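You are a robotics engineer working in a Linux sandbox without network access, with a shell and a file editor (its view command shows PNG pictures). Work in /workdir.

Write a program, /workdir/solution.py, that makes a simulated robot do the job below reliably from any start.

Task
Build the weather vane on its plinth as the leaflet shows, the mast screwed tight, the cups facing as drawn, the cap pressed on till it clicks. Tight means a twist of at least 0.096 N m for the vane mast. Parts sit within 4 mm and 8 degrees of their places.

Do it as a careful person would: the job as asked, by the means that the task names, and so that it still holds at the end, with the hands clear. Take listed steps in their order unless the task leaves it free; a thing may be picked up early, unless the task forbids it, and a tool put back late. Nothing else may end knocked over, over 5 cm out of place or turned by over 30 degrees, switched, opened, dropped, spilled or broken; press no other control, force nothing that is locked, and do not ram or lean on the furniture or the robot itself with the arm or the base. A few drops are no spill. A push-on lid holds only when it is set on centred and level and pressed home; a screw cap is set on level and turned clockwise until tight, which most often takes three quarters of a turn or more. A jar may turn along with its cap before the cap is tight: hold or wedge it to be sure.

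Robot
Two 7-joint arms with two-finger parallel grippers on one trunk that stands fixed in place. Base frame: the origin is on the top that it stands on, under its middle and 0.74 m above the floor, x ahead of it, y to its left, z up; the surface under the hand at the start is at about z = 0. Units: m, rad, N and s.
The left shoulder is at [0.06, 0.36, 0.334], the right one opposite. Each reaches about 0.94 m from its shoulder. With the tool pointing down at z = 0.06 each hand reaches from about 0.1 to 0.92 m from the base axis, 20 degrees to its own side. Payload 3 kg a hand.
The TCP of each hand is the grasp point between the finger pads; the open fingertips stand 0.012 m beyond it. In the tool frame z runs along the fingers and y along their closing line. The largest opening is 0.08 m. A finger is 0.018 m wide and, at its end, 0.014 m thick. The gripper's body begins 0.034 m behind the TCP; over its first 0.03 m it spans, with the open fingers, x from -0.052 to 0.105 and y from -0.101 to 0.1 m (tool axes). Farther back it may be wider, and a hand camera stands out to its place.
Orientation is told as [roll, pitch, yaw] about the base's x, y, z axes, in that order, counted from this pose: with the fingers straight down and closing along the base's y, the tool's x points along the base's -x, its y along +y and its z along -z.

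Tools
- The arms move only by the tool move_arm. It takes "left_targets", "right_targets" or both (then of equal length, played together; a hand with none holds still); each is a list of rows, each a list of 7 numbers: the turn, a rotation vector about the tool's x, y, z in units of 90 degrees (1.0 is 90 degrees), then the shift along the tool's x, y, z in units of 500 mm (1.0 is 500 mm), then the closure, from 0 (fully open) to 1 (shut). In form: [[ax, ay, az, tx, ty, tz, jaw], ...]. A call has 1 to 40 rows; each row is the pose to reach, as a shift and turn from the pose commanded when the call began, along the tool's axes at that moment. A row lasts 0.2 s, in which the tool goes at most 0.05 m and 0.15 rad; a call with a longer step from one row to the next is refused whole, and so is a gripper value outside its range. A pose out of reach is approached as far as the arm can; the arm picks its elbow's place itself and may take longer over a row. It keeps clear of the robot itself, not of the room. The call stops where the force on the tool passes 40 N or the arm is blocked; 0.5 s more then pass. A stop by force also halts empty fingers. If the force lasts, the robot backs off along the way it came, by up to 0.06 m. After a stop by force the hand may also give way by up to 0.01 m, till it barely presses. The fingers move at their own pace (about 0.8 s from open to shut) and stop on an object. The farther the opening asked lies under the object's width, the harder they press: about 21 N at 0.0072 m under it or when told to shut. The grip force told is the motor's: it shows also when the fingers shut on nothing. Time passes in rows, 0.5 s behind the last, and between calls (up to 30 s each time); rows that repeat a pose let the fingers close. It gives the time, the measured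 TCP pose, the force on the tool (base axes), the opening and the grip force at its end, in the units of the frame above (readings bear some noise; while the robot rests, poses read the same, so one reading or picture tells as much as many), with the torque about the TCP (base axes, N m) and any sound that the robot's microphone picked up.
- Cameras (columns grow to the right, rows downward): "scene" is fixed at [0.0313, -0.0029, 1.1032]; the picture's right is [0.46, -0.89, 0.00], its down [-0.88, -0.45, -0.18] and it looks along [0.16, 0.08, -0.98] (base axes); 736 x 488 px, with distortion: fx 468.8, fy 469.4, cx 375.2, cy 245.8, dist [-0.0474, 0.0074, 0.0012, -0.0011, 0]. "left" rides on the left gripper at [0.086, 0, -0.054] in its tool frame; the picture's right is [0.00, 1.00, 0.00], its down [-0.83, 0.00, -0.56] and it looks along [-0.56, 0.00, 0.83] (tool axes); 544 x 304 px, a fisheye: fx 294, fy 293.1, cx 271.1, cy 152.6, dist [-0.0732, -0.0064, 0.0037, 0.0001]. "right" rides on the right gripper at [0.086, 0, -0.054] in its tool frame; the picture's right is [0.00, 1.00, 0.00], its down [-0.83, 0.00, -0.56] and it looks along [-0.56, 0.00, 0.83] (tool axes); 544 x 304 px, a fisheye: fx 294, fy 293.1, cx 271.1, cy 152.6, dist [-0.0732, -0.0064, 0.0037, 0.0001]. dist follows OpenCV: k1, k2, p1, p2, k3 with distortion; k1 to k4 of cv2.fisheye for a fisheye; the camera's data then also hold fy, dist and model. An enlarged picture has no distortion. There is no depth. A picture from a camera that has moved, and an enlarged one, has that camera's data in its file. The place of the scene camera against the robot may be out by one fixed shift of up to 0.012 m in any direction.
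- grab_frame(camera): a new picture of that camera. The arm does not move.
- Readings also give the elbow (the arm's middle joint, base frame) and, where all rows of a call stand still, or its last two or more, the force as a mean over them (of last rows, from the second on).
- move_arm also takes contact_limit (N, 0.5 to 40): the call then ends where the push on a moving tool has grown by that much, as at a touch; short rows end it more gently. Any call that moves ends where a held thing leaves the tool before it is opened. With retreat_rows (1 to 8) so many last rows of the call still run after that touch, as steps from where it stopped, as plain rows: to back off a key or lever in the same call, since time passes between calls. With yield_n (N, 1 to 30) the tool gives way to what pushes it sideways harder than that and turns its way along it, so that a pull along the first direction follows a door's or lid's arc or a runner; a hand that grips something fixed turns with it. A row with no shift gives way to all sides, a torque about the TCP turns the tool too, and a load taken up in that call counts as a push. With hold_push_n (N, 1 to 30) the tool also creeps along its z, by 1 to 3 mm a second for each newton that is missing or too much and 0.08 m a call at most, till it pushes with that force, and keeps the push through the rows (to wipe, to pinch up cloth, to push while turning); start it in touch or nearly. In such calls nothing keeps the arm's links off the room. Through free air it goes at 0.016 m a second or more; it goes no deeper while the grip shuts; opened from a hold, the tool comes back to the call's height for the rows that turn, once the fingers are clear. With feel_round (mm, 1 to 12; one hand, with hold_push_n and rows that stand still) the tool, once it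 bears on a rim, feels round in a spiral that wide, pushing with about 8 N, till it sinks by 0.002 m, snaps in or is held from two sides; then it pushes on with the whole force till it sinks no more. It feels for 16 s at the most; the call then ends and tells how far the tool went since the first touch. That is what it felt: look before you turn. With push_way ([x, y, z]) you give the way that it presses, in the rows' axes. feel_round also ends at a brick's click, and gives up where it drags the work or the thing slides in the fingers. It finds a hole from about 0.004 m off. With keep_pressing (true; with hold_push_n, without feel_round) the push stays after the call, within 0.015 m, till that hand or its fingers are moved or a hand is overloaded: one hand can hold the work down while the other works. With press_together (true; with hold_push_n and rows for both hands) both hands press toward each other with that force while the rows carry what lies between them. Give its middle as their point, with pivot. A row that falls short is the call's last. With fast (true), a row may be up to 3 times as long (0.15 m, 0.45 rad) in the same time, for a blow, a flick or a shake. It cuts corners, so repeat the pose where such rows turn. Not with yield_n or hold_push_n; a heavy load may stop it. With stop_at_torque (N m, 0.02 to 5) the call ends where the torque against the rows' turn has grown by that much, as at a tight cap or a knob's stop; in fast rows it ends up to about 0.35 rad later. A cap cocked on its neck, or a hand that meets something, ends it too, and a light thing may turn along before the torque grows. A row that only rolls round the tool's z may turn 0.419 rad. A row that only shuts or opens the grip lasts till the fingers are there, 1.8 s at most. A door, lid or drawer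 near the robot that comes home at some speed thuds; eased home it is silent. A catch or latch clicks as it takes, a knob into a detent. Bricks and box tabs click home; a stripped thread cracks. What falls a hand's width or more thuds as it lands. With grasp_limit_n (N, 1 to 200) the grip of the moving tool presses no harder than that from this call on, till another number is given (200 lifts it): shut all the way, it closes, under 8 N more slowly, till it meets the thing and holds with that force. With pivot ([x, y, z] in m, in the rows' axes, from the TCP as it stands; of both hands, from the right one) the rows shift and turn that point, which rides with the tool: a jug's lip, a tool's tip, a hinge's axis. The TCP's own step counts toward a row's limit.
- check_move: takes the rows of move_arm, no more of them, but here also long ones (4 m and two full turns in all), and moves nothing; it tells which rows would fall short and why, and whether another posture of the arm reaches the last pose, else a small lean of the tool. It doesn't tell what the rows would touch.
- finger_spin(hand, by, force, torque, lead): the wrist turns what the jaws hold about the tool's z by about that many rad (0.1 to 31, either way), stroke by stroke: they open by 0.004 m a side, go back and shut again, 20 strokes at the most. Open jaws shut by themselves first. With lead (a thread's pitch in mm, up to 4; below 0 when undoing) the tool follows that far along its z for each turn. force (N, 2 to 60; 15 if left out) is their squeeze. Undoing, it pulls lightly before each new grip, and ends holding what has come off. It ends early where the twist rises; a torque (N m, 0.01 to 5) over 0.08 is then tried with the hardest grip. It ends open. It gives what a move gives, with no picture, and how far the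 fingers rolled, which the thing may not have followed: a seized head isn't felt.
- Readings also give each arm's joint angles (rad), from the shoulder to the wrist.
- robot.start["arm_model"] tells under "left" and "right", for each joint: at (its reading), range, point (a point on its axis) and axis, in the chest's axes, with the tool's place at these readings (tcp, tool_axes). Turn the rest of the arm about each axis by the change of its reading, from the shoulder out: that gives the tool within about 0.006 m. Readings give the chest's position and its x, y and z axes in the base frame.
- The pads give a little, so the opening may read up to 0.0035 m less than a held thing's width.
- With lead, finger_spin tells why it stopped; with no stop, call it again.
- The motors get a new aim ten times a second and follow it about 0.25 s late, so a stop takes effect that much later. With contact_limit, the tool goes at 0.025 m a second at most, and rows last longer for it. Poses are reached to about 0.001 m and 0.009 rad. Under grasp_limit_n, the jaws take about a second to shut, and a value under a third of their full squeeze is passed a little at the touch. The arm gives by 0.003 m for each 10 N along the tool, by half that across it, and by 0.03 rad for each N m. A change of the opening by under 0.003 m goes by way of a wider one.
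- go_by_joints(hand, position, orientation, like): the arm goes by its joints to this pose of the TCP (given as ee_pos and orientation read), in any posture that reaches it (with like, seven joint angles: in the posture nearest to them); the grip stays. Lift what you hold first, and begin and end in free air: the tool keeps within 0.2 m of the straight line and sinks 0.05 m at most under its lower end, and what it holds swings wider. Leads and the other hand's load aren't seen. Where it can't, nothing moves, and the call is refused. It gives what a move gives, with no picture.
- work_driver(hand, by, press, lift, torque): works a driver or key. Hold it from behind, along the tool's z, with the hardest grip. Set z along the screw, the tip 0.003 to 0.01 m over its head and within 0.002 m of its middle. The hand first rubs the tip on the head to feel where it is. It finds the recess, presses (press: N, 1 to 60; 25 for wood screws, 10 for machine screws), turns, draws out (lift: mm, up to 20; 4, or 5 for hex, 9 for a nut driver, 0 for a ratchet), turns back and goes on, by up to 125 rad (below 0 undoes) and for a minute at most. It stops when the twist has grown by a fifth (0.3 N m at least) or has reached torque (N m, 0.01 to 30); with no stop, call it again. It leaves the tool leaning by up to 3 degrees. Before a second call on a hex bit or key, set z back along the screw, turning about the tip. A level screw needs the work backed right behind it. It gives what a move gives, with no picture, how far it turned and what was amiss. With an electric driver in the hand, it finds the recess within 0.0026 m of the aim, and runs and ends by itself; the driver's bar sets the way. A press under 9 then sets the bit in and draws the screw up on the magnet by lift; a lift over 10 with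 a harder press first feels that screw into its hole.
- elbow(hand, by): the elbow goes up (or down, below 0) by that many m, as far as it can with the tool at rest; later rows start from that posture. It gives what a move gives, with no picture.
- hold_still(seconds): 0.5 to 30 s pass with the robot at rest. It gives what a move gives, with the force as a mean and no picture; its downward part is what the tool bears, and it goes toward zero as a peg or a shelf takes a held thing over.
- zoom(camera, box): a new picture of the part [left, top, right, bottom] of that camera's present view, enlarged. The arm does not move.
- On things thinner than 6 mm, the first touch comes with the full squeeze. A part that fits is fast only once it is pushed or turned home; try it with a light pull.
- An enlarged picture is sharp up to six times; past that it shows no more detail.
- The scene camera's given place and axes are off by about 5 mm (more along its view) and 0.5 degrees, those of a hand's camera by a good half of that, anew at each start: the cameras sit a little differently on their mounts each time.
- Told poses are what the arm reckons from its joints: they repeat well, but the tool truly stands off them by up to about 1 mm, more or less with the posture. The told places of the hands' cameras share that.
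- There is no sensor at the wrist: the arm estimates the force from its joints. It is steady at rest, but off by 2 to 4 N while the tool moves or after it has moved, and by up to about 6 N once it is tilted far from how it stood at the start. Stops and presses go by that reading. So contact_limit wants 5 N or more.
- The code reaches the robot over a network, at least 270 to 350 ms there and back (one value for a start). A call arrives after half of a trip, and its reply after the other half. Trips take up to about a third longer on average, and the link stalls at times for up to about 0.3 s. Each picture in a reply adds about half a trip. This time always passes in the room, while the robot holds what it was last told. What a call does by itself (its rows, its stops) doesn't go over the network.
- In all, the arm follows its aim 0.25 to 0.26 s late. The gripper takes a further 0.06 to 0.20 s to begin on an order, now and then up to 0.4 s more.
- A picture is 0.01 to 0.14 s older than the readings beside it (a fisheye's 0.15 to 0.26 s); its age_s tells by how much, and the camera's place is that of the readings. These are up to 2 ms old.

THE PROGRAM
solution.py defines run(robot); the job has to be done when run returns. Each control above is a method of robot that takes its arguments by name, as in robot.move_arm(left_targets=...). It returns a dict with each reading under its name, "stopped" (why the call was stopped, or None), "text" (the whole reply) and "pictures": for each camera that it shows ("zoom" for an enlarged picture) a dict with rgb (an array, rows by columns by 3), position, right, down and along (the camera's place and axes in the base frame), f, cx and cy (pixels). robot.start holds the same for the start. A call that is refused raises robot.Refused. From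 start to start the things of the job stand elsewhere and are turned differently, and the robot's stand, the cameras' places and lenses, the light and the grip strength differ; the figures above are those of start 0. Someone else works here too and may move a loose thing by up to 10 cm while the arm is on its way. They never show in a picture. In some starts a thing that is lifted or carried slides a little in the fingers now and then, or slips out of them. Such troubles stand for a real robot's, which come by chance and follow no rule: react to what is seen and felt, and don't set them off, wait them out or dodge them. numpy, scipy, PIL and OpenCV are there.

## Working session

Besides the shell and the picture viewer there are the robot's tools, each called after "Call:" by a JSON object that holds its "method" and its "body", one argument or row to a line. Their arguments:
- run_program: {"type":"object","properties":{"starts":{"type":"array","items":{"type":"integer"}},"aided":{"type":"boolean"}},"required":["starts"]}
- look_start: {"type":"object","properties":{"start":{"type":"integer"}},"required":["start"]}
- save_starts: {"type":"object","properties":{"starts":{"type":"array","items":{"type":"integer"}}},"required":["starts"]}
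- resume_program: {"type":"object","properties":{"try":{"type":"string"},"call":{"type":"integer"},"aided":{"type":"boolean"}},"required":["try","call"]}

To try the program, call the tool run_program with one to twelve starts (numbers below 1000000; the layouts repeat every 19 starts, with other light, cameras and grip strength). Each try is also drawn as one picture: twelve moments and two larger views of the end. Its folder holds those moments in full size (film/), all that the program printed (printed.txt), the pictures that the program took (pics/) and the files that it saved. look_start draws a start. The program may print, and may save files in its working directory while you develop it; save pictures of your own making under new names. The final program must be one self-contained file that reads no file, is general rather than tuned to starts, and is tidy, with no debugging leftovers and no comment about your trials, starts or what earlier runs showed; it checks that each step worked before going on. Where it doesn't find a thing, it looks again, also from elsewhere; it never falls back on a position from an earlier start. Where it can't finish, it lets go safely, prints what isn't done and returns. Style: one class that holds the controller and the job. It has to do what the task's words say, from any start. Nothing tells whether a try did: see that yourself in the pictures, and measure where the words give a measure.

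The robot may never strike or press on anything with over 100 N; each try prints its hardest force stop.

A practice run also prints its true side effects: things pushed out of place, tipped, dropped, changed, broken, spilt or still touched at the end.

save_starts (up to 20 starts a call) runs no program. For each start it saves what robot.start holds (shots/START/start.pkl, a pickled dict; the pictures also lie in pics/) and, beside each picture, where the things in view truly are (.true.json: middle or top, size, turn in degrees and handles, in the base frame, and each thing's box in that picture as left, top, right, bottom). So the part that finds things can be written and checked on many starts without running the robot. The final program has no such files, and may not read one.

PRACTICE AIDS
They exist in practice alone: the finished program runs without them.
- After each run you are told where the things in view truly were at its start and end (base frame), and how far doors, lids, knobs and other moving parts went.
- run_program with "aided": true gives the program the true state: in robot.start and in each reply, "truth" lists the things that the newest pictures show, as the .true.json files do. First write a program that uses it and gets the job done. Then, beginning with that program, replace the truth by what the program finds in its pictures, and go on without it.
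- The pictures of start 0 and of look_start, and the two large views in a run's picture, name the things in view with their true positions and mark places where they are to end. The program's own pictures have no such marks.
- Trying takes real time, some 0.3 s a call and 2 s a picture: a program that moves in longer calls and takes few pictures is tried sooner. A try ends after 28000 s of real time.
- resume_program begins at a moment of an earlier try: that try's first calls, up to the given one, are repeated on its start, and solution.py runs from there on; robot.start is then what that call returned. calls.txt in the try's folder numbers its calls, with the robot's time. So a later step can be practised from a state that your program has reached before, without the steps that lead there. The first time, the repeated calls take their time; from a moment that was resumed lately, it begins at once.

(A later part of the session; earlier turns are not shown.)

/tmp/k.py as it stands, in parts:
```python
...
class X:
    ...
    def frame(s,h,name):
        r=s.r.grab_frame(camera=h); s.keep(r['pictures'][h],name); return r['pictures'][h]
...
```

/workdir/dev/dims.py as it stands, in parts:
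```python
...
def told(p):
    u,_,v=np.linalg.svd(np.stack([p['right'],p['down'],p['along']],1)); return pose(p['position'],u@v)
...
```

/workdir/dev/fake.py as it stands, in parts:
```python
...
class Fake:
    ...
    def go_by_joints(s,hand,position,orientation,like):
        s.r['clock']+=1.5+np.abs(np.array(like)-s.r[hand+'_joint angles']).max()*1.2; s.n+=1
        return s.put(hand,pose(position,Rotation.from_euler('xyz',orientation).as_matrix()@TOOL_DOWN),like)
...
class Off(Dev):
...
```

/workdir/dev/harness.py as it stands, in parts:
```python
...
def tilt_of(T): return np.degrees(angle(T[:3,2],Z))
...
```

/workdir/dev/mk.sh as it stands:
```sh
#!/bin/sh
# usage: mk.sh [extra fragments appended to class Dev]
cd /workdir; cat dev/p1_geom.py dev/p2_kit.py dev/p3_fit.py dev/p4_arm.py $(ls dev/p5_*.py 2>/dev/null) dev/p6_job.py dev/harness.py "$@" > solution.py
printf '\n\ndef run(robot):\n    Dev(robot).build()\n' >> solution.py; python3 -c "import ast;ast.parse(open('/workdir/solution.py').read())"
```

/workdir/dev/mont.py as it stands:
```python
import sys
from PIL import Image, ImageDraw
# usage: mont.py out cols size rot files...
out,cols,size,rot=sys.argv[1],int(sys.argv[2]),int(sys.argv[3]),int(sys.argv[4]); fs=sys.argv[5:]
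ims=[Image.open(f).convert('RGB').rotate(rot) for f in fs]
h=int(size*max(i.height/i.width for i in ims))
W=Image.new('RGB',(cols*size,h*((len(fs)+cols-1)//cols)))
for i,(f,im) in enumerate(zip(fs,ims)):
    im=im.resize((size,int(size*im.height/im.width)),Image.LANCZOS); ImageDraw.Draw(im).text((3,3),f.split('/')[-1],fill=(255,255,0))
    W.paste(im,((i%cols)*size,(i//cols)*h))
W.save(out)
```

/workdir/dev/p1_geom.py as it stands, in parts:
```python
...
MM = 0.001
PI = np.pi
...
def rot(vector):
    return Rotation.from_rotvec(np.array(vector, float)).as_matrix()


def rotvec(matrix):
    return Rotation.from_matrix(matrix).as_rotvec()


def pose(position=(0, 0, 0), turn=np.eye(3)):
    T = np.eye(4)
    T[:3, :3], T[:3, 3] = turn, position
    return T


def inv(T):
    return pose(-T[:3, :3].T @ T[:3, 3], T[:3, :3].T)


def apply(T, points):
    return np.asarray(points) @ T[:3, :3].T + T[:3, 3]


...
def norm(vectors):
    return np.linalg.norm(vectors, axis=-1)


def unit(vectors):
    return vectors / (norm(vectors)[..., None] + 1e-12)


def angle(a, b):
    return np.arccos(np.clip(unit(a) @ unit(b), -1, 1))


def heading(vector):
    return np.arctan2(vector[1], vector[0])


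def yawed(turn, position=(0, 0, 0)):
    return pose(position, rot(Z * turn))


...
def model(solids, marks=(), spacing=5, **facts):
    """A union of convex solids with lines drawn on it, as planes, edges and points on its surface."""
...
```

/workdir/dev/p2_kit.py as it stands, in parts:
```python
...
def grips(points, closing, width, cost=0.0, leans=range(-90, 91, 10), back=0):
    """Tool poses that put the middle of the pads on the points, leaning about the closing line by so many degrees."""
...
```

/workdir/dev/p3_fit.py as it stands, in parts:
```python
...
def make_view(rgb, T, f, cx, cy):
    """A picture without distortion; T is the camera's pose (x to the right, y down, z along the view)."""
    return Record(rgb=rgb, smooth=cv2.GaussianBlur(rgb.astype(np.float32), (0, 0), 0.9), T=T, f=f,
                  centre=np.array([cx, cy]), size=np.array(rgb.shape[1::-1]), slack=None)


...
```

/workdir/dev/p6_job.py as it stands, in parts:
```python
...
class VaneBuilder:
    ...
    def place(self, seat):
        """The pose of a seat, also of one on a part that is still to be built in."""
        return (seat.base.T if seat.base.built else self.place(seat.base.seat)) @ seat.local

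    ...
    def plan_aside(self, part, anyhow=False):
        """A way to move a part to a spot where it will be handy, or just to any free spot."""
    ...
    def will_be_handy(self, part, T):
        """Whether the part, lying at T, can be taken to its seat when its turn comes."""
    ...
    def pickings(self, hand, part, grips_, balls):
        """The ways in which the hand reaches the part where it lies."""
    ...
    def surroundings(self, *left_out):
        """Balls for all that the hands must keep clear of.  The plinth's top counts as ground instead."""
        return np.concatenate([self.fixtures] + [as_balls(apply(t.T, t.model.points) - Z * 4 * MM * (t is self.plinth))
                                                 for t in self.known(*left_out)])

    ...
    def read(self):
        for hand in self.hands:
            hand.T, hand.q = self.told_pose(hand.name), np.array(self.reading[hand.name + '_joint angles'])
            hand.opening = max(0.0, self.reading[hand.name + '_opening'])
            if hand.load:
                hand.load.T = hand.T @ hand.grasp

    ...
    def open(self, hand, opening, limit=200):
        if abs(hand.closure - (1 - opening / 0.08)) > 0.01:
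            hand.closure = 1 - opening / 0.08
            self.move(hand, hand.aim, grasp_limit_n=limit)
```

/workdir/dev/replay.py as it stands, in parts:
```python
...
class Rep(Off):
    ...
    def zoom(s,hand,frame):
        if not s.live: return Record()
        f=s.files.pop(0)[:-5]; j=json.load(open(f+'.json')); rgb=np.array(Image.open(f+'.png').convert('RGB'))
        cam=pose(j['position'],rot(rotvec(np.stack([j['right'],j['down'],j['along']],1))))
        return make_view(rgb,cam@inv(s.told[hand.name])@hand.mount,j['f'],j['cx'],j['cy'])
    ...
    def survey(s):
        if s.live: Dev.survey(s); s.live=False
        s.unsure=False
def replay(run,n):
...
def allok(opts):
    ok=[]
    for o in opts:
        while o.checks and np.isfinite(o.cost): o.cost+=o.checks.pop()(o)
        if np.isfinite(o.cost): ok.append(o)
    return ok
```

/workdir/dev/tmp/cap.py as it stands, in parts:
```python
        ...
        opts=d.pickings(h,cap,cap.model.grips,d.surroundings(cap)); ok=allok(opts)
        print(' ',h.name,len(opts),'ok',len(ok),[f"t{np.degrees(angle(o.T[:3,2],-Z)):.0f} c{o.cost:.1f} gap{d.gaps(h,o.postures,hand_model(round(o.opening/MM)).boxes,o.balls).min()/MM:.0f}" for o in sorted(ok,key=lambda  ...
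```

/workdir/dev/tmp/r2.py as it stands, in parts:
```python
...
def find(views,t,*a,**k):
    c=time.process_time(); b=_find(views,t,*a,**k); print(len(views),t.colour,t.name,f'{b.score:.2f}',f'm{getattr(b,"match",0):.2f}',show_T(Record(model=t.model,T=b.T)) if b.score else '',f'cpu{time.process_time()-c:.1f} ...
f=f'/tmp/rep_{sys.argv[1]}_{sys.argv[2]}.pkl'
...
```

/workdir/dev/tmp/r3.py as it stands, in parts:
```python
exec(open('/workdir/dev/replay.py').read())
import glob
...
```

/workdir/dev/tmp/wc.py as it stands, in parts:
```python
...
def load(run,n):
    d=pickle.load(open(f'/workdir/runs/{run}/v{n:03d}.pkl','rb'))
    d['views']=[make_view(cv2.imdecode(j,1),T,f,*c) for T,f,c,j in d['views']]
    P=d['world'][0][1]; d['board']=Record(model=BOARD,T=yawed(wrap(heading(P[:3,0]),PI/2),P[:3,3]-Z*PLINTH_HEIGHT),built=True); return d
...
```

```bash
cd /workdir && cat > dev/tmp/settle.py <<'EOF'
import json,glob,re,sys,numpy as np
exec(open('/workdir/dev/p1_geom.py').read()); TD=np.diag([-1.,1,-1])
mount=pose((0.086,0,-0.054),rot(rotvec(np.array([[0,1,0],[-0.8268,0,-0.5625],[-0.5625,0,0.8268]]).T)))
for r in sys.argv[1:]:
    calls=[l.split() for l in open(r+'/calls.txt')]; fs=sorted(glob.glob(r+'/pics/*_zoom.json'),key=lambda f:int(f.split('/')[-1].split('_')[0]))
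    z={int(c[0]):f for c,f in zip([c for c in calls if c[3]=='zoom'],fs)}; out=[]
    for l in open(r+'/log.txt'):
        m=re.match(r'\s*[\d.]+\s+(\d+) (go_b|move) (\w) (\[.*?\]) (\[.*?\])',l)
        if not m: continue
        T=pose(eval(m[4]),Rotation.from_euler('xyz',eval(m[5])).as_matrix()@TD)@mount; k=int(m[1])+1
        while k in z:
            j=json.load(open(z[k])); C=pose(j['position'],rot(rotvec(np.stack([j['right'],j['down'],j['along']],1)))); k+=1
            if norm((C-T)[:3,3])<0.03: out.append((m[2],int(m[1]),norm((C-T)[:3,3])/MM,np.degrees(norm(rotvec((inv(C)@T)[:3,:3]))))); break
    for kind in('go_b','move'):
        a=np.array([o[1:] for o in out if o[0]==kind]); print(r,kind,len(a),'first',a[0].round(2),'mm',np.percentile(a[:,1],[50,90,100]).round(2),'deg',np.percentile(a[:,2],[50,90,100]).round(2))
EOF
python3 dev/tmp/settle.py runs/017_start30 runs/017_start34 runs/017_start35 runs/019_start2
```

```text
runs/017_start30 go_b 42 first [2.   0.81 0.22] mm [0.92 1.57 1.66] deg [0.13 0.21 0.29]
runs/017_start30 move 48 first [19.    1.25  0.04] mm [ 1.13  1.37 17.82] deg [0.1  0.17 3.2 ]
runs/017_start34 go_b 45 first [2.   0.2  0.25] mm [0.7  1.09 1.42] deg [0.13 0.23 0.45]
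runs/017_start34 move 87 first [18.    0.18  0.04] mm [0.67 1.03 1.56] deg [0.09 0.13 0.17]
runs/017_start35 go_b 53 first [2.   0.42 0.13] mm [0.79 1.43 1.67] deg [0.11 0.19 0.25]
runs/017_start35 move 97 first [27.    1.02  0.06] mm [1.1  1.35 1.7 ] deg [0.07 0.11 0.16]
runs/019_start2 go_b 25 first [2.   0.56 0.19] mm [0.71 1.26 1.42] deg [0.14 0.29 0.45]
runs/019_start2 move 3 first [80.    0.64  0.13] mm [0.79 0.94 0.97] deg [0.13 0.15 0.16]
```

```bash
cd /workdir && cp solution.py dev/bak/final_020.py && cat > solution.py <<'EOF'
import numpy as np
def run(robot):
    for k,(p,o) in enumerate([([0.31,-0.24,0.365],[0,0.3,0]),([0.45,-0.1,0.3],[0.4,0.1,0.8]),([0.3,-0.35,0.25],[-0.3,0.2,-0.6])]):
        r=robot.go_by_joints(hand='right',position=p,orientation=o); print('go',r['clock'],r['right_ee_pos'],r['right_orientation'])
        for i in range(4):
            z=robot.zoom(camera='right',box=[200,50,300,150]); c=z['pictures']['zoom']
            if k==0 and i==0: print(list(z))
            print('  ',z.get('clock'),z.get('right_ee_pos'),z.get('right_orientation'),c['position'],c['along'],c['right'],c['age_s'])
EOF
```

```text
(no output)
```

Call:
{"method": "run_program", "body": {
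  "starts": [0],
  "aided": true
}}

```text
start 0: the program ran to its end; ended at 14 s after 15 calls; force stops 0; side effects: none; picture: runs/022_start0/film.png
truly, at the start (base frame, m): north tile middle [0.245, 0.365, 0.044], turned 0.0 degrees; east tile middle [0.245, 0.265, 0.044], turned 0.0 degrees; south tile middle [0.245, 0.415, 0.044], turned 0.0 degrees; west tile middle [0.245, 0.315, 0.044], turned 0.0 degrees; bearing bead middle [0.47, 0.17, 0.026], turned -90.0 degrees; arrow shaft middle [0.455, 0.355, 0.029], turned -90.0 degrees; arrow head middle [0.36, 0.273, 0.041], turned -90.0 degrees; tail fin middle [0.36, 0.415, 0.044], turned -90.0 degrees; spacer tube middle [0.47, 0.105, 0.04], turned -90.0 degrees; rotor cross middle [0.405, -0.195, 0.03], turned -45.0 degrees; wind cup middle [0.198, 0.03, 0.047], turned 19.0 degrees; wind cup middle [0.196, 0.189, 0.047], turned -122.0 degrees; wind cup middle [0.204, -0.217, 0.047], turned 107.0 degrees; wind cup middle [0.245, -0.275, 0.048], turned -90.0 degrees; vane mast middle [0.47, -0.04, 0.115], turned -90.0 degrees; spindle cap middle [0.47, 0.035, 0.028], turned -90.0 degrees
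truly, at the end (base frame, m): north tile middle [0.245, 0.365, 0.044], turned 0.0 degrees; east tile middle [0.245, 0.265, 0.044], turned 0.0 degrees; south tile middle [0.245, 0.415, 0.044], turned 0.0 degrees; west tile middle [0.245, 0.315, 0.044], turned 0.0 degrees; bearing bead middle [0.47, 0.17, 0.026], turned -90.0 degrees; arrow shaft middle [0.455, 0.355, 0.029], turned -90.0 degrees; arrow head middle [0.36, 0.273, 0.041], turned -90.0 degrees; tail fin middle [0.36, 0.415, 0.044], turned -90.0 degrees; spacer tube middle [0.47, 0.105, 0.04], turned -90.0 degrees; rotor cross middle [0.405, -0.195, 0.03], turned -45.0 degrees; wind cup middle [0.198, 0.03, 0.047], turned 19.0 degrees; wind cup middle [0.196, 0.189, 0.047], turned -122.0 degrees; wind cup middle [0.204, -0.217, 0.047], turned 107.0 degrees; wind cup middle [0.245, -0.275, 0.048], turned -90.0 degrees; vane mast middle [0.47, -0.04, 0.115], turned -90.0 degrees; spindle cap middle [0.47, 0.035, 0.028], turned -90.0 degrees
go 2.3 [0.3101, -0.2403, 0.3655] [0.0, 0.295, -0.005]
['stopped', 'text', '5.01 times; it has an f, cx and cy of its own', 'truth', 'pictures']
   None None None [ 0.2435 -0.2399  0.4425] [ 0.2952 -0.0025 -0.9555] [ 0.0031  1.     -0.0017] 0.183
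   None None None [ 0.2436 -0.2398  0.4425] [ 0.2948 -0.0026 -0.9556] [ 0.0031  1.     -0.0018] 0.187
   None None None [ 0.2435 -0.2398  0.4424] [ 0.2949 -0.0026 -0.9556] [ 0.0031  1.     -0.0018] 0.17
   None None None [ 0.2435 -0.2398  0.4425] [ 0.295  -0.0026 -0.9555] [ 0.0031  1.     -0.0017] 0.194
go 6.9 [0.4499, -0.0998, 0.2996] [0.4, 0.105, 0.803]
   None None None [ 0.4085 -0.1727  0.3583] [ 0.1039  0.569  -0.8158] [-0.6339  0.6699  0.3865] 0.193
   None None None [ 0.4085 -0.1728  0.3583] [ 0.1043  0.5688 -0.8158] [-0.6337  0.6702  0.3863] 0.174
   None None None [ 0.4085 -0.1728  0.3583] [ 0.1042  0.5688 -0.8158] [-0.6338  0.6702  0.3863] 0.178
   None None None [ 0.4085 -0.1728  0.3583] [ 0.1042  0.5687 -0.8159] [-0.6337  0.6702  0.3863] 0.201
go 11.8 [0.2994, -0.3506, 0.2498] [-0.302, 0.2, -0.603]
   None None None [ 0.2473 -0.2955  0.3178] [ 0.1867 -0.4254 -0.8855] [ 0.4881  0.8224 -0.2921] 0.194
   None None None [ 0.2473 -0.2955  0.3178] [ 0.1869 -0.425  -0.8857] [ 0.4877  0.8228 -0.2919] 0.181
   None None None [ 0.2473 -0.2955  0.3178] [ 0.1868 -0.425  -0.8857] [ 0.4878  0.8227 -0.2918] 0.175
   None None None [ 0.2473 -0.2955  0.3178] [ 0.1869 -0.425  -0.8857] [ 0.4877  0.8228 -0.2918] 0.172
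```

```bash
cd /workdir && cp dev/bak/final_020.py solution.py && cat > dev/tmp/r4.py <<'EOF'
exec(open('/workdir/dev/replay.py').read())
d=replay(sys.argv[1],int(sys.argv[2])); cap=d.parts[-1]
for h in d.hands: d.open(h,0.08)
def report(tag):
    print(tag,end=': ')
    for h in d.hands:
        opts=d.pickings(h,cap,cap.model.grips,d.surroundings(cap)); ok=allok(opts)
        print(h.name,len(opts),'ok',len(ok),[f"t{np.degrees(angle(o.T[:3,2],-Z)):.0f} c{o.cost:.1f}" for o in sorted(ok,key=lambda o:o.cost)[:3]],end=' ')
    print()
report('start'); print('handy',d.will_be_handy(cap,cap.T))
_w=d.will_be_handy
def w(p,T):
    c=time.process_time(); r=_w(p,T); print('   spot',(T[:3,3]/MM).round()[:2],r,f'{time.process_time()-c:.1f}',end=''); return r
d.will_be_handy=w
for k in range(2): c=time.process_time(); cap.spot=None; print('\naside',bool(d.plan_aside(cap)),time.process_time()-c)
for p in d.parts[:-1]: p.T=d.place(p.seat); p.built=True; report(p.name)
EOF
OMP_NUM_THREADS=1 python3 dev/tmp/r4.py 020 104 2>&1 | tail -32
```

```text
start: left 181 ok 4 ['t10 c0.9', 't10 c1.5', 't50 c1.8'] right 201 ok 4 ['t10 c0.9', 't10 c1.6', 't50 c2.0'] 
handy False
   spot [ 294. -405.] True 1.0
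aside True 2.353842147
   spot [ 294. -425.] True 1.5
aside True 3.0100018729999993
mast: left 181 ok 14 ['t0 c0.5', 't0 c0.5', 't10 c0.5'] right 201 ok 28 ['t10 c0.3', 't0 c0.4', 't0 c0.4'] 
tile: left 181 ok 14 ['t0 c0.5', 't0 c0.5', 't10 c0.5'] right 201 ok 26 ['t10 c0.3', 't0 c0.4', 't0 c0.4'] 
tile: left 181 ok 14 ['t0 c0.5', 't0 c0.5', 't10 c0.5'] right 201 ok 26 ['t10 c0.3', 't0 c0.4', 't0 c0.4'] 
tile: left 181 ok 14 ['t0 c0.5', 't0 c0.5', 't10 c0.5'] right 201 ok 26 ['t10 c0.3', 't0 c0.4', 't0 c0.4'] 
tile: left 181 ok 14 ['t0 c0.5', 't0 c0.5', 't10 c0.5'] right 201 ok 26 ['t10 c0.3', 't0 c0.4', 't0 c0.4'] 
bead: left 181 ok 14 ['t0 c0.5', 't0 c0.5', 't10 c0.5'] right 201 ok 26 ['t10 c0.3', 't0 c0.4', 't0 c0.4'] 
shaft: left 181 ok 14 ['t0 c0.5', 't0 c0.5', 't10 c0.5'] right 201 ok 22 ['t10 c0.3', 't0 c0.4', 't0 c0.4'] 
fin: left 181 ok 14 ['t0 c0.5', 't0 c0.5', 't10 c0.5'] right 201 ok 22 ['t10 c0.3', 't0 c0.4', 't0 c0.4'] 
head: left 181 ok 14 ['t0 c0.5', 't0 c0.5', 't10 c0.5'] right 201 ok 18 ['t10 c0.3', 't0 c0.4', 't0 c0.4'] 
spacer: left 181 ok 14 ['t0 c0.3', 't0 c0.3', 't10 c0.3'] right 201 ok 22 ['t10 c0.1', 't0 c0.2', 't0 c0.2'] 
cross: left 181 ok 2 ['t10 c0.3', 't10 c0.8'] right 201 ok 0 [] 
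cup: left 181 ok 0 [] right 201 ok 0 [] 
cup: left 181 ok 0 [] right 201 ok 0 [] 
cup: left 181 ok 0 [] right 201 ok 0 [] 
cup: left 181 ok 0 [] right 201 ok 0 [] 
```

```bash
cd /workdir/runs/020_start104; awk '{t=$2; printf "%s%s%s ", substr($4,1,1),$1, (t-p>6? sprintf("(+%d)",t-p):""); p=t}' calls.txt | fold -w 4000; cd pics; python3 /workdir/dev/mont.py /tmp/m.png 8 165 1 $(ls *_zoom.png | sed -n '35,106p')
```

```text
g1 g2 z3 z4 z5 z6 z7 z8 z9 z10 z11 z12 g13(+31) g14 z15 z16 z17 z18 z19 z20 g21(+31) g22 z23 z24 z25 z26 z27 z28 g29(+18) g30 z31 g32 g33 z34 g35 z36 g37 z38 g39(+21) z40 g41 g42 z43 g44 z45 g46 z47 g48(+8) z49 g50 z51 g52 z53 g54 g55 z56 g57(+6) g58 z59 z60 m61(+15) g62 g63 z64 m65 m66 m67 z68 g69 g70 z71 m72 m73 m74 m75 m76 z77 m78(+31) g79 g80 z81 m82 m83 m84 z85 g86 g87 z88 z89 m90 z91 z92 m93 z94 z95 m96 z97 z98 m99 m100 z101 z102 m103 g104 z105 m106 f107(+63) f108(+38) m109 m110 g111 g112 m113 g114 g115 z116 m117 m118 m119(+6) m120 m121(+6) m122 m123(+6) m124 m125 g126 z127 z128 g129(+34) g130 m131 g132 z133 m134 m135 m136 z137 g138 g139 g140 m141 g142 z143 z144 m145 z146 z147 m148 z149 z150 m151 z152 z153 m154 m155 z156 z157 m158(+31) g159 g160 z161 m162 m163 m164 z165 g166 g167 g168 z169 z170 m171 z172 z173 m174 z175 z176 m177 z178 z179 m180 m181 z182 z183 m184(+31) g185 z186 m187 m188 m189 z190 g191 g192 g193 g194 g195 z196 z197 m198 z199 z200 m201 z202 z203 m204 z205 z206 m207 m208 z209 z210 m211 g212 g213 g214 g215 z216 m217 m218 m219 z220 g221 g222 g223 g224 g225 g226 g227 z228 z229 m230 z231 z232 m233 z234 z235 m236 z237 z238 m239 m240 z241 z242 m243 g244 z245 m246 m247 m248 z249 g250 g251 g252 z253 z254 m255 z256 z257 m258 z259 z260 m261 z262 z263 m264 m265 z266 z267 m268 g269 g270 g271 z272 m273 m274 m275 z276 g277 g278 g279 z280 z281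 m282 z283 z284 m285 z286 z287 m288 z289 z290 m291 z292 z293 m294 m295 z296 z297 m298 g299 g300 z301 m302 m303 m304 z305 g306 g307 g308 g309 z310 z311 m312 z313 z314 m315 z316 z317 m318 z319 z320 m321 m322 z323 z324 g325 g326 m327 g328 g329 z330 m331 m332 m333 z334 g335 g336 m337 g338(+6) z339 z340 m341 z342 z343 m344 z345 z346 m347 z348 z349 m350 z351 z352 m353 z354 z355 m356 z357 z358 m359 z360 z361 m362 m363 z364 z365 g366 m367 g368 g369 z370 m371 m372 m373 z374 g375 g376 g377 z378 z379 m380 z381 z382 m383 z384 z385 m386 z387 z388 m389 m390 z391 z392 m393 g394 g395 g396 z397 m398 m399 m400 z401 g402 g403 g404 g405 z406 z407 m408 z409 z410 m411 z412 z413 m414 z415 z416 m417 m418 z419 z420 m421 g422 z423 m424 m425 m426 z427 g428 g429 g430 z431 z432 m433 z434 z435 m436 z437 z438 m439 z440 z441 m442 m443 z444 z445 g446 m447 g448 g449 z450 m451 m452 m453 z454 g455 g456 g457 m458 g459 z460 z461 m462 z463 z464 m465 z466 z467 m468 z469 z470 m471 m472 z473 z474 m475 g476 z477 m478 m479 m480 z481 g482 g483 g484 m485 g486 z487 z488 m489 z490 z491 m492 z493 z494 m495 z496 z497 m498 m499 z500 z501 m502 g503 g504 g505 z506 m507 m508 m509 z510 g511 g512 g513 g514 z515 z516 m517 z518 z519 m520 z521 z522 m523 z524 z525 m526 m527 z528 z529 g530 m531 g532 z533 z534 z535 z536 z537 z538 g539(+9) g540 z541 z542 z543 z544 z545 z546 g547(+8) g548 z549 z550 z551 z552 z553 z554 g555(+9) g556 g557 g558 
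```

View /tmp/m.png

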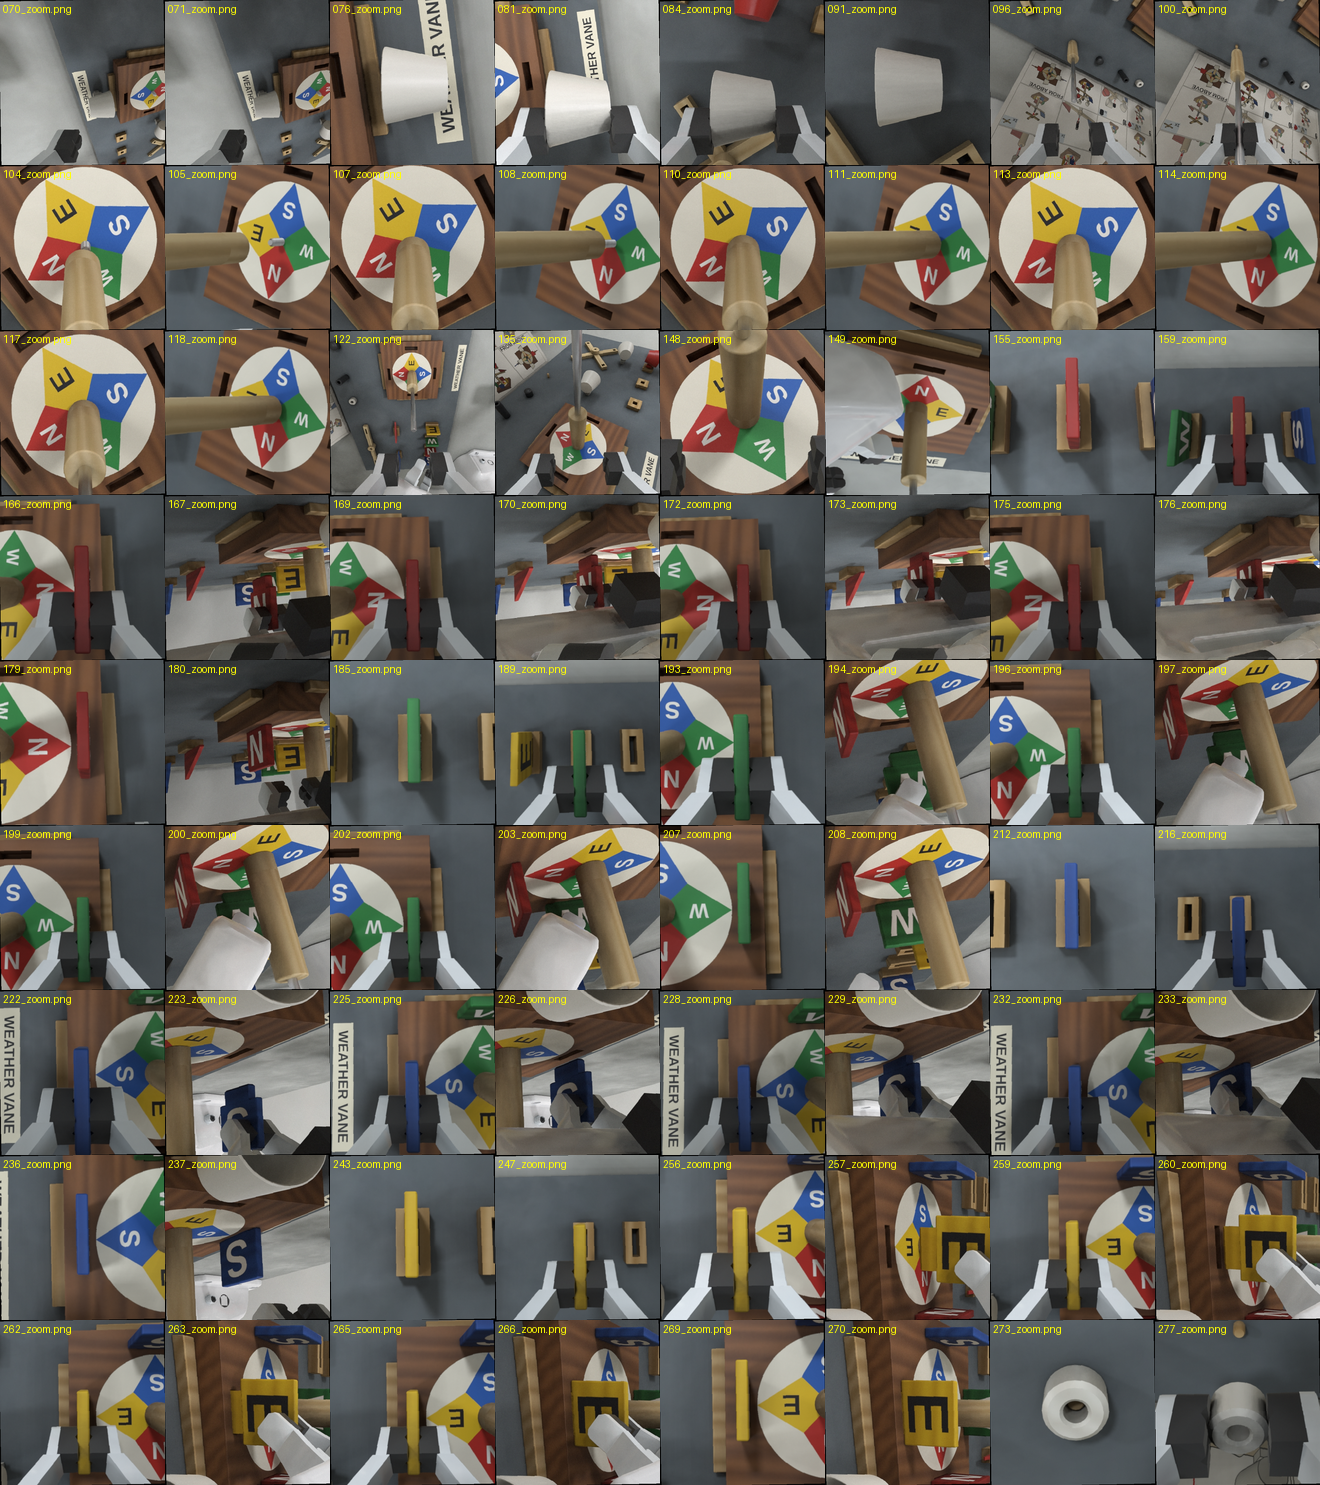

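```bash
cd /workdir && cat > dev/tmp/r5.py <<'EOF'
exec(open('/workdir/dev/replay.py').read())
import glob
run,n,err,skip=sys.argv[1],int(sys.argv[2]),float(sys.argv[3]),int(sys.argv[4]); os.makedirs(f'/tmp/w{n}',exist_ok=True); os.chdir(f'/tmp/w{n}'); rnd=np.random.default_rng(int(sys.argv[5]))
_find=find
def find(views,t,*a,**k):
    if len(views)<=skip*6 and t.name!='plinth': return Record(score=0)
    c=time.process_time(); b=_find(views,t,*a,**k); print(f"{len(views)} {t.colour[0]}.{t.name} {b.score:.2f}/{getattr(b,'match',0):.2f}",(apply(b.T,t.model.middle)[:2]/MM).round().astype(int) if b.score else '',f't{tilt_of(b.T):.0f}' if b.score else '',end='; '); return b
class R2(Rep):
    def overview(s,first):
        for h in s.hands:
            s.told[h.name]=s.told0[h.name]
        s.told['right']=pose(turn=rot(unit(rnd.normal(size=3))*np.radians(err)))@s.told0['right']
        return super().overview(first)
d=R2(Fake(n)); d.dir=f'/workdir/runs/{run}_start{n}'; d.files=sorted(glob.glob(d.dir+'/pics/*_zoom.json')); d.told0={h.name:h.mount for h in d.hands}; d.told={}
d.files=d.files[:22]
try: d.survey()
except IndexError: print('ran out')
print()
EOF
(OMP_NUM_THREADS=1 python3 dev/tmp/r5.py 020 104 0 2 1 >/tmp/r100.txt 2>&1 &) ; OMP_NUM_THREADS=1 python3 dev/tmp/r5.py 020 104 0.3 1 1 2>&1 | tail -22; sleep 45; cat /tmp/r100.txt
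```

```text
6 b.plinth 0.53/0.93 [306 -54] t0; 12 w.cross 0.66/0.75 [ 406 -345] t1; 12 w.shaft 0.70/0.79 [454 206] t0; 12 w.mast 0.76/0.85 [ 471 -190] t0; 12 b.fin 0.83/0.97 [360 266] t0; 12 w.cup 0.77/0.87 [ 208 -450] t0; 12 w.cup 0.67/0.74 [ 349 -184] t0; 12 w.cup 0.64/0.83 [208 -45] t0; 12 r.cup 0.75/0.82 [ 245 -350] t0; 12 r.head 0.74/0.93 [360 124] t0; 12 r.tile 0.58/0.81 [245 216] t0; 12 g.tile 0.58/0.82 [245 165] t0; 12 b.tile 0.69/0.94 [245 266] t0; 12 y.tile 0.62/0.78 [245 115] t0; 12 w.bead 0.52/0.67 [470  20] t0; 12 b.spacer 0.56/0.72 [471 -44] t0; 12 b.cap 0.48/0.77 [ 471 -115] t0; 
6 b.plinth 0.53/0.93 [305 -55] t0; 18 w.cross 0.75/0.82 [ 405 -345] t0; 18 w.shaft 0.80/0.89 [455 206] t0; 18 w.mast 0.80/0.88 [ 470 -190] t0; 18 b.fin 0.84/0.95 [360 266] t0; 18 w.cup 0.93/1.00 [ 207 -449] t0; 18 w.cup 0.88/0.94 [ 349 -183] t0; 18 w.cup 0.70/0.85 [207 -44] t0; 18 r.cup 0.91/0.98 [ 244 -350] t0; 18 r.head 0.79/0.95 [360 124] t0; 18 r.tile 0.67/0.94 [244 216] t0; 18 g.tile 0.67/0.93 [245 166] t0; 18 b.tile 0.70/0.99 [244 266] t0; 18 y.tile 0.69/0.85 [245 115] t0; 18 w.bead 0.61/0.73 [470  21] t0; 18 b.spacer 0.64/0.81 [470 -44] t0; 18 b.cap 0.61/0.94 [ 470 -115] t0; 
```

```bash
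cd /workdir && cat > dev/svy.py <<'EOF'
    def build(s):
        s.step_name='mast'; s.told={h.name:h.mount for h in s.hands}; s.survey(); print(); print([(p.name,p.doubtful) for p in s.parts if p.doubtful])
    def look_closer(s,*a): pass
    def zoom(s,hand,frame):
        r=s.robot.zoom(camera=hand.name,box=[int(v) for v in frame]); p=r['pictures']['zoom']
        C=pose(p['position'],rot(rotvec(np.stack([p['right'],p['down'],p['along']],1)))); D=inv(C)@hand.T@s.told[hand.name]
        if frame[0]==40: print(f"[{hand.name} {norm(D[:3,3])/MM:.1f}mm {np.degrees(norm(rotvec(D[:3,:3]))):.2f}deg {p['rgb'].dtype} cal {((inv(s.told[hand.name])@hand.mount)[:3,3]/MM).round(1)}]")
        return make_view(p['rgb'],hand.T@hand.mount,p['f'],p['cx'],p['cy'])
_find=find
def find(views,t,*a,**k):
    b=_find(views,t,*a,**k); print(f"{len(views)} {t.colour[0]}.{t.name} {b.score:.2f}/{getattr(b,'match',0):.2f}",(apply(b.T,t.model.middle)/MM).round().astype(int) if b.score else '',end='; '); return b
EOF
sh dev/mk.sh dev/svy.py
```

```text
(no output)
```

Call:
{"method": "run_program", "body": {
  "starts": [104],
  "aided": true
}}

```text
start 104: the program ran to its end; ended at 46 s after 20 calls; force stops 0; side effects: none; picture: runs/023_start104/film.png
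truly, at the start (base frame, m): north tile middle [0.245, 0.215, 0.044], turned 0.0 degrees; east tile middle [0.245, 0.115, 0.044], turned 0.0 degrees; south tile middle [0.245, 0.265, 0.044], turned 0.0 degrees; west tile middle [0.245, 0.165, 0.044], turned 0.0 degrees; bearing bead middle [0.47, 0.02, 0.026], turned -90.0 degrees; arrow shaft middle [0.455, 0.205, 0.029], turned -90.0 degrees; arrow head middle [0.36, 0.123, 0.041], turned -90.0 degrees; tail fin middle [0.36, 0.265, 0.044], turned -90.0 degrees; spacer tube middle [0.47, -0.045, 0.04], turned -90.0 degrees; rotor cross middle [0.405, -0.345, 0.03], turned -45.0 degrees; wind cup middle [0.245, -0.35, 0.048], turned -90.0 degrees; wind cup middle [0.349, -0.183, 0.047], turned 3.0 degrees; wind cup middle [0.207, -0.044, 0.047], turned 83.0 degrees; wind cup middle [0.208, -0.448, 0.047], turned 45.0 degrees; vane mast middle [0.47, -0.19, 0.115], turned -90.0 degrees; spindle cap middle [0.47, -0.115, 0.028], turned -90.0 degrees
truly, at the end (base frame, m): north tile middle [0.245, 0.215, 0.044], turned 0.0 degrees; east tile middle [0.245, 0.115, 0.044], turned 0.0 degrees; south tile middle [0.245, 0.265, 0.044], turned 0.0 degrees; west tile middle [0.245, 0.165, 0.044], turned 0.0 degrees; bearing bead middle [0.47, 0.02, 0.026], turned -90.0 degrees; arrow shaft middle [0.455, 0.205, 0.029], turned -90.0 degrees; arrow head middle [0.36, 0.123, 0.041], turned -90.0 degrees; tail fin middle [0.36, 0.265, 0.044], turned -90.0 degrees; spacer tube middle [0.47, -0.045, 0.04], turned -90.0 degrees; rotor cross middle [0.405, -0.345, 0.03], turned -45.0 degrees; wind cup middle [0.245, -0.35, 0.048], turned -90.0 degrees; wind cup middle [0.349, -0.183, 0.047], turned 3.0 degrees; wind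 cup middle [0.207, -0.044, 0.047], turned 83.0 degrees; wind cup middle [0.208, -0.448, 0.047], turned 45.0 degrees; vane mast middle [0.47, -0.19, 0.115], turned -90.0 degrees; spindle cap middle [0.47, -0.115, 0.028], turned -90.0 degrees
[left 0.2mm 0.11deg uint8 cal [1.3 1.  4.1]]
[right 0.4mm 0.38deg uint8 cal [-0.8 -0.7  4.6]]
6 b.plinth 0.45/0.80 [306 -56  36]; 6 w.cross 0.67/0.77 [ 407 -346   30]; 6 w.shaft 0.63/0.76 [454 205  28]; 6 w.mast 0.68/0.79 [ 470 -191  114]; 6 b.fin 0.54/0.68 [359 266  42]; 6 w.cup 0.73/0.81 [ 350 -184   47]; 6 w.cup 0.80/0.99 [ 209 -450   46]; 6 w.cup 0.62/0.76 [208 -45  46]; 6 r.cup 0.86/0.94 [ 246 -352   46]; 6 r.head 0.53/0.70 [360 123  39]; 6 r.tile 0.57/0.81 [246 215  42]; 6 g.tile 0.51/0.77 [246 164  42]; 6 b.tile 0.61/0.95 [245 267  39]; 6 y.tile 0.49/0.79 [244 113  43]; 6 w.bead 0.52/0.71 [470  20  25]; 6 b.spacer 0.59/0.75 [471 -45  39]; 6 b.cap 0.49/0.77 [ 473 -115   27]; [left 0.4mm 0.07deg uint8 cal [1.3 1.  4.1]]
[right 0.6mm 0.08deg uint8 cal [-0.8 -0.7  4.6]]
12 b.fin 0.64/0.79 [360 266  41]; 12 r.head 0.62/0.81 [360 124  39]; 12 g.tile 0.54/0.78 [244 164  41]; 12 y.tile 0.60/0.76 [244 114  43]; 12 w.bead 0.54/0.69 [470  20  26]; 12 b.cap 0.45/0.72 [ 470 -114   28]; 
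[('tile', np.True_), ('tile', np.True_), ('bead', np.True_), ('fin', np.True_), ('head', np.True_), ('cap', np.True_)]
```

```bash
cd /workdir && cat > dev/tmp/r6.py <<'EOF'
exec(open('/workdir/dev/replay.py').read())
def count(d,sweep,zs):
    mast=d.parts[0]; out=[]
    for h in d.hands:
        post=[g for c in (Y,rot(Z*PI/12)@Y) for g in grips([(0,0,z) for z in zs],c,20)]
        ok=allok(d.pickings(h,mast,post,d.surroundings(mast))); n=[]
        for f in ok:
            ch=[[o for o in ok if np.allclose(o.T[:3,:3],yawed(-np.radians(a))[:3,:3]@f.T[:3,:3],atol=0.05) and abs(o.T[2,3]-f.T[2,3])<1e-3 and norm(o.q-f.q)<1.6] for a in range(0,sweep+1,15)]
            if all(ch): n.append((round(np.degrees(angle(f.T[:3,2],-Z))),round(np.degrees(heading(f.T[:3,2]))),round(float(np.mean([c[0].cost for c in ch])),1)))
        out.append((h.name,len(ok),len(set(n)),sorted(set(n),key=lambda x:x[2])[:4]))
    return out
for a in sys.argv[1:]:
    if ':' in a: d=replay(a.split(':')[0],int(a.split(':')[1]))
    else: os.chdir('/tmp'); d=Off(Fake(int(a))); d.c0=0; d.survey()
    m=d.parts[0]; m.T=d.place(m.seat)@yawed(0.1); m.built=True
    for sw in 60,30,15: print(a,sw,count(d,sw,[72]))
EOF
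(OMP_NUM_THREADS=1 python3 dev/tmp/r6.py 020:100 0 1 >/tmp/r100.txt 2>&1 &) ; OMP_NUM_THREADS=1 python3 dev/tmp/r6.py 2 8 10 2>&1 | tail -22; sleep 10; cat /tmp/r100.txt
```

```text
2 60 [('left', 56, 1, [(70, 126, 0.9)]), ('right', 54, 1, [(60, 141, 1.4)])]
2 30 [('left', 56, 10, [(70, 96, 0.9), (70, 126, 0.9), (70, 111, 0.9), (60, -114, 1.0)]), ('right', 54, 9, [(60, 141, 1.1), (70, -99, 1.1), (60, -114, 1.2), (60, 126, 1.3)])]
2 15 [('left', 56, 19, [(70, 126, 0.9), (70, 81, 0.9), (70, 96, 0.9), (70, 111, 0.9)]), ('right', 54, 16, [(60, -129, 1.0), (60, 141, 1.0), (70, -99, 1.1), (60, 126, 1.2)])]
8 60 [('left', 52, 1, [(60, -84, 1.3)]), ('right', 60, 0, [])]
8 30 [('left', 52, 8, [(70, 126, 0.9), (60, -114, 1.1), (60, -99, 1.2), (70, -99, 1.2)]), ('right', 60, 9, [(70, -84, 0.9), (70, -99, 0.9), (60, -114, 1.2), (70, 126, 1.2)])]
8 15 [('left', 52, 15, [(70, 126, 0.9), (70, 111, 0.9), (60, -129, 1.0), (60, -114, 1.1)]), ('right', 60, 18, [(70, -84, 0.9), (70, -99, 0.9), (70, -114, 0.9), (60, -129, 0.9)])]
10 60 [('left', 50, 1, [(60, -84, 1.3)]), ('right', 44, 0, [])]
10 30 [('left', 50, 8, [(70, 126, 0.9), (60, -114, 1.1), (60, -99, 1.2), (70, -99, 1.2)]), ('right', 44, 6, [(70, -84, 0.9), (70, -99, 0.9), (60, -114, 1.2), (70, 126, 1.2)])]
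10 15 [('left', 50, 15, [(70, 126, 0.9), (70, 111, 0.9), (60, -129, 1.0), (60, -114, 1.1)]), ('right', 44, 12, [(70, -84, 0.9), (70, -99, 0.9), (70, -114, 0.9), (60, -129, 0.9)])]
020:100 60 [('left', 52, 1, [(60, -84, 1.3)]), ('right', 46, 0, [])]
020:100 30 [('left', 52, 8, [(70, 126, 0.9), (60, -114, 1.0), (60, -99, 1.2), (70, -99, 1.2)]), ('right', 46, 6, [(70, -84, 0.9), (70, -99, 0.9), (60, -114, 1.2), (70, 126, 1.2)])]
020:100 15 [('left', 52, 16, [(70, 126, 0.9), (70, 111, 0.9), (60, 141, 0.9), (60, -129, 1.0)]), ('right', 46, 13, [(70, -84, 0.9), (70, -99, 0.9), (70, -114, 0.9), (60, -129, 0.9)])]
0 60 [('left', 58, 2, [(70, 126, 0.8), (80, 126, 1.0)]), ('right', 40, 1, [(60, 141, 1.6)])]
0 30 [('left', 58, 11, [(70, 126, 0.8), (70, 111, 0.8), (70, 96, 0.8), (60, -114, 1.0)]), ('right', 40, 8, [(60, 141, 1.3), (70, 126, 1.4), (60, 126, 1.5), (80, 126, 1.6)])]
0 15 [('left', 58, 20, [(70, 111, 0.8), (70, 126, 0.8), (70, 81, 0.8), (70, 96, 0.8)]), ('right', 40, 14, [(60, 141, 1.2), (70, 126, 1.3), (60, 126, 1.3), (60, -129, 1.4)])]
1 60 [('left', 40, 1, [(60, -84, 1.5)]), ('right', 44, 2, [(70, -69, 0.8), (80, -69, 1.0)])]
1 30 [('left', 40, 6, [(60, -114, 1.3), (60, -99, 1.4), (70, -99, 1.4), (80, -99, 1.6)]), ('right', 44, 8, [(70, -84, 0.8), (70, -99, 0.8), (70, -69, 0.8), (80, -69, 1.0)])]
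1 15 [('left', 40, 12, [(60, -129, 1.2), (70, -114, 1.3), (60, -114, 1.3), (80, -114, 1.5)]), ('right', 44, 15, [(70, -84, 0.8), (70, -99, 0.8), (70, -114, 0.8), (70, -69, 0.8)])]
```

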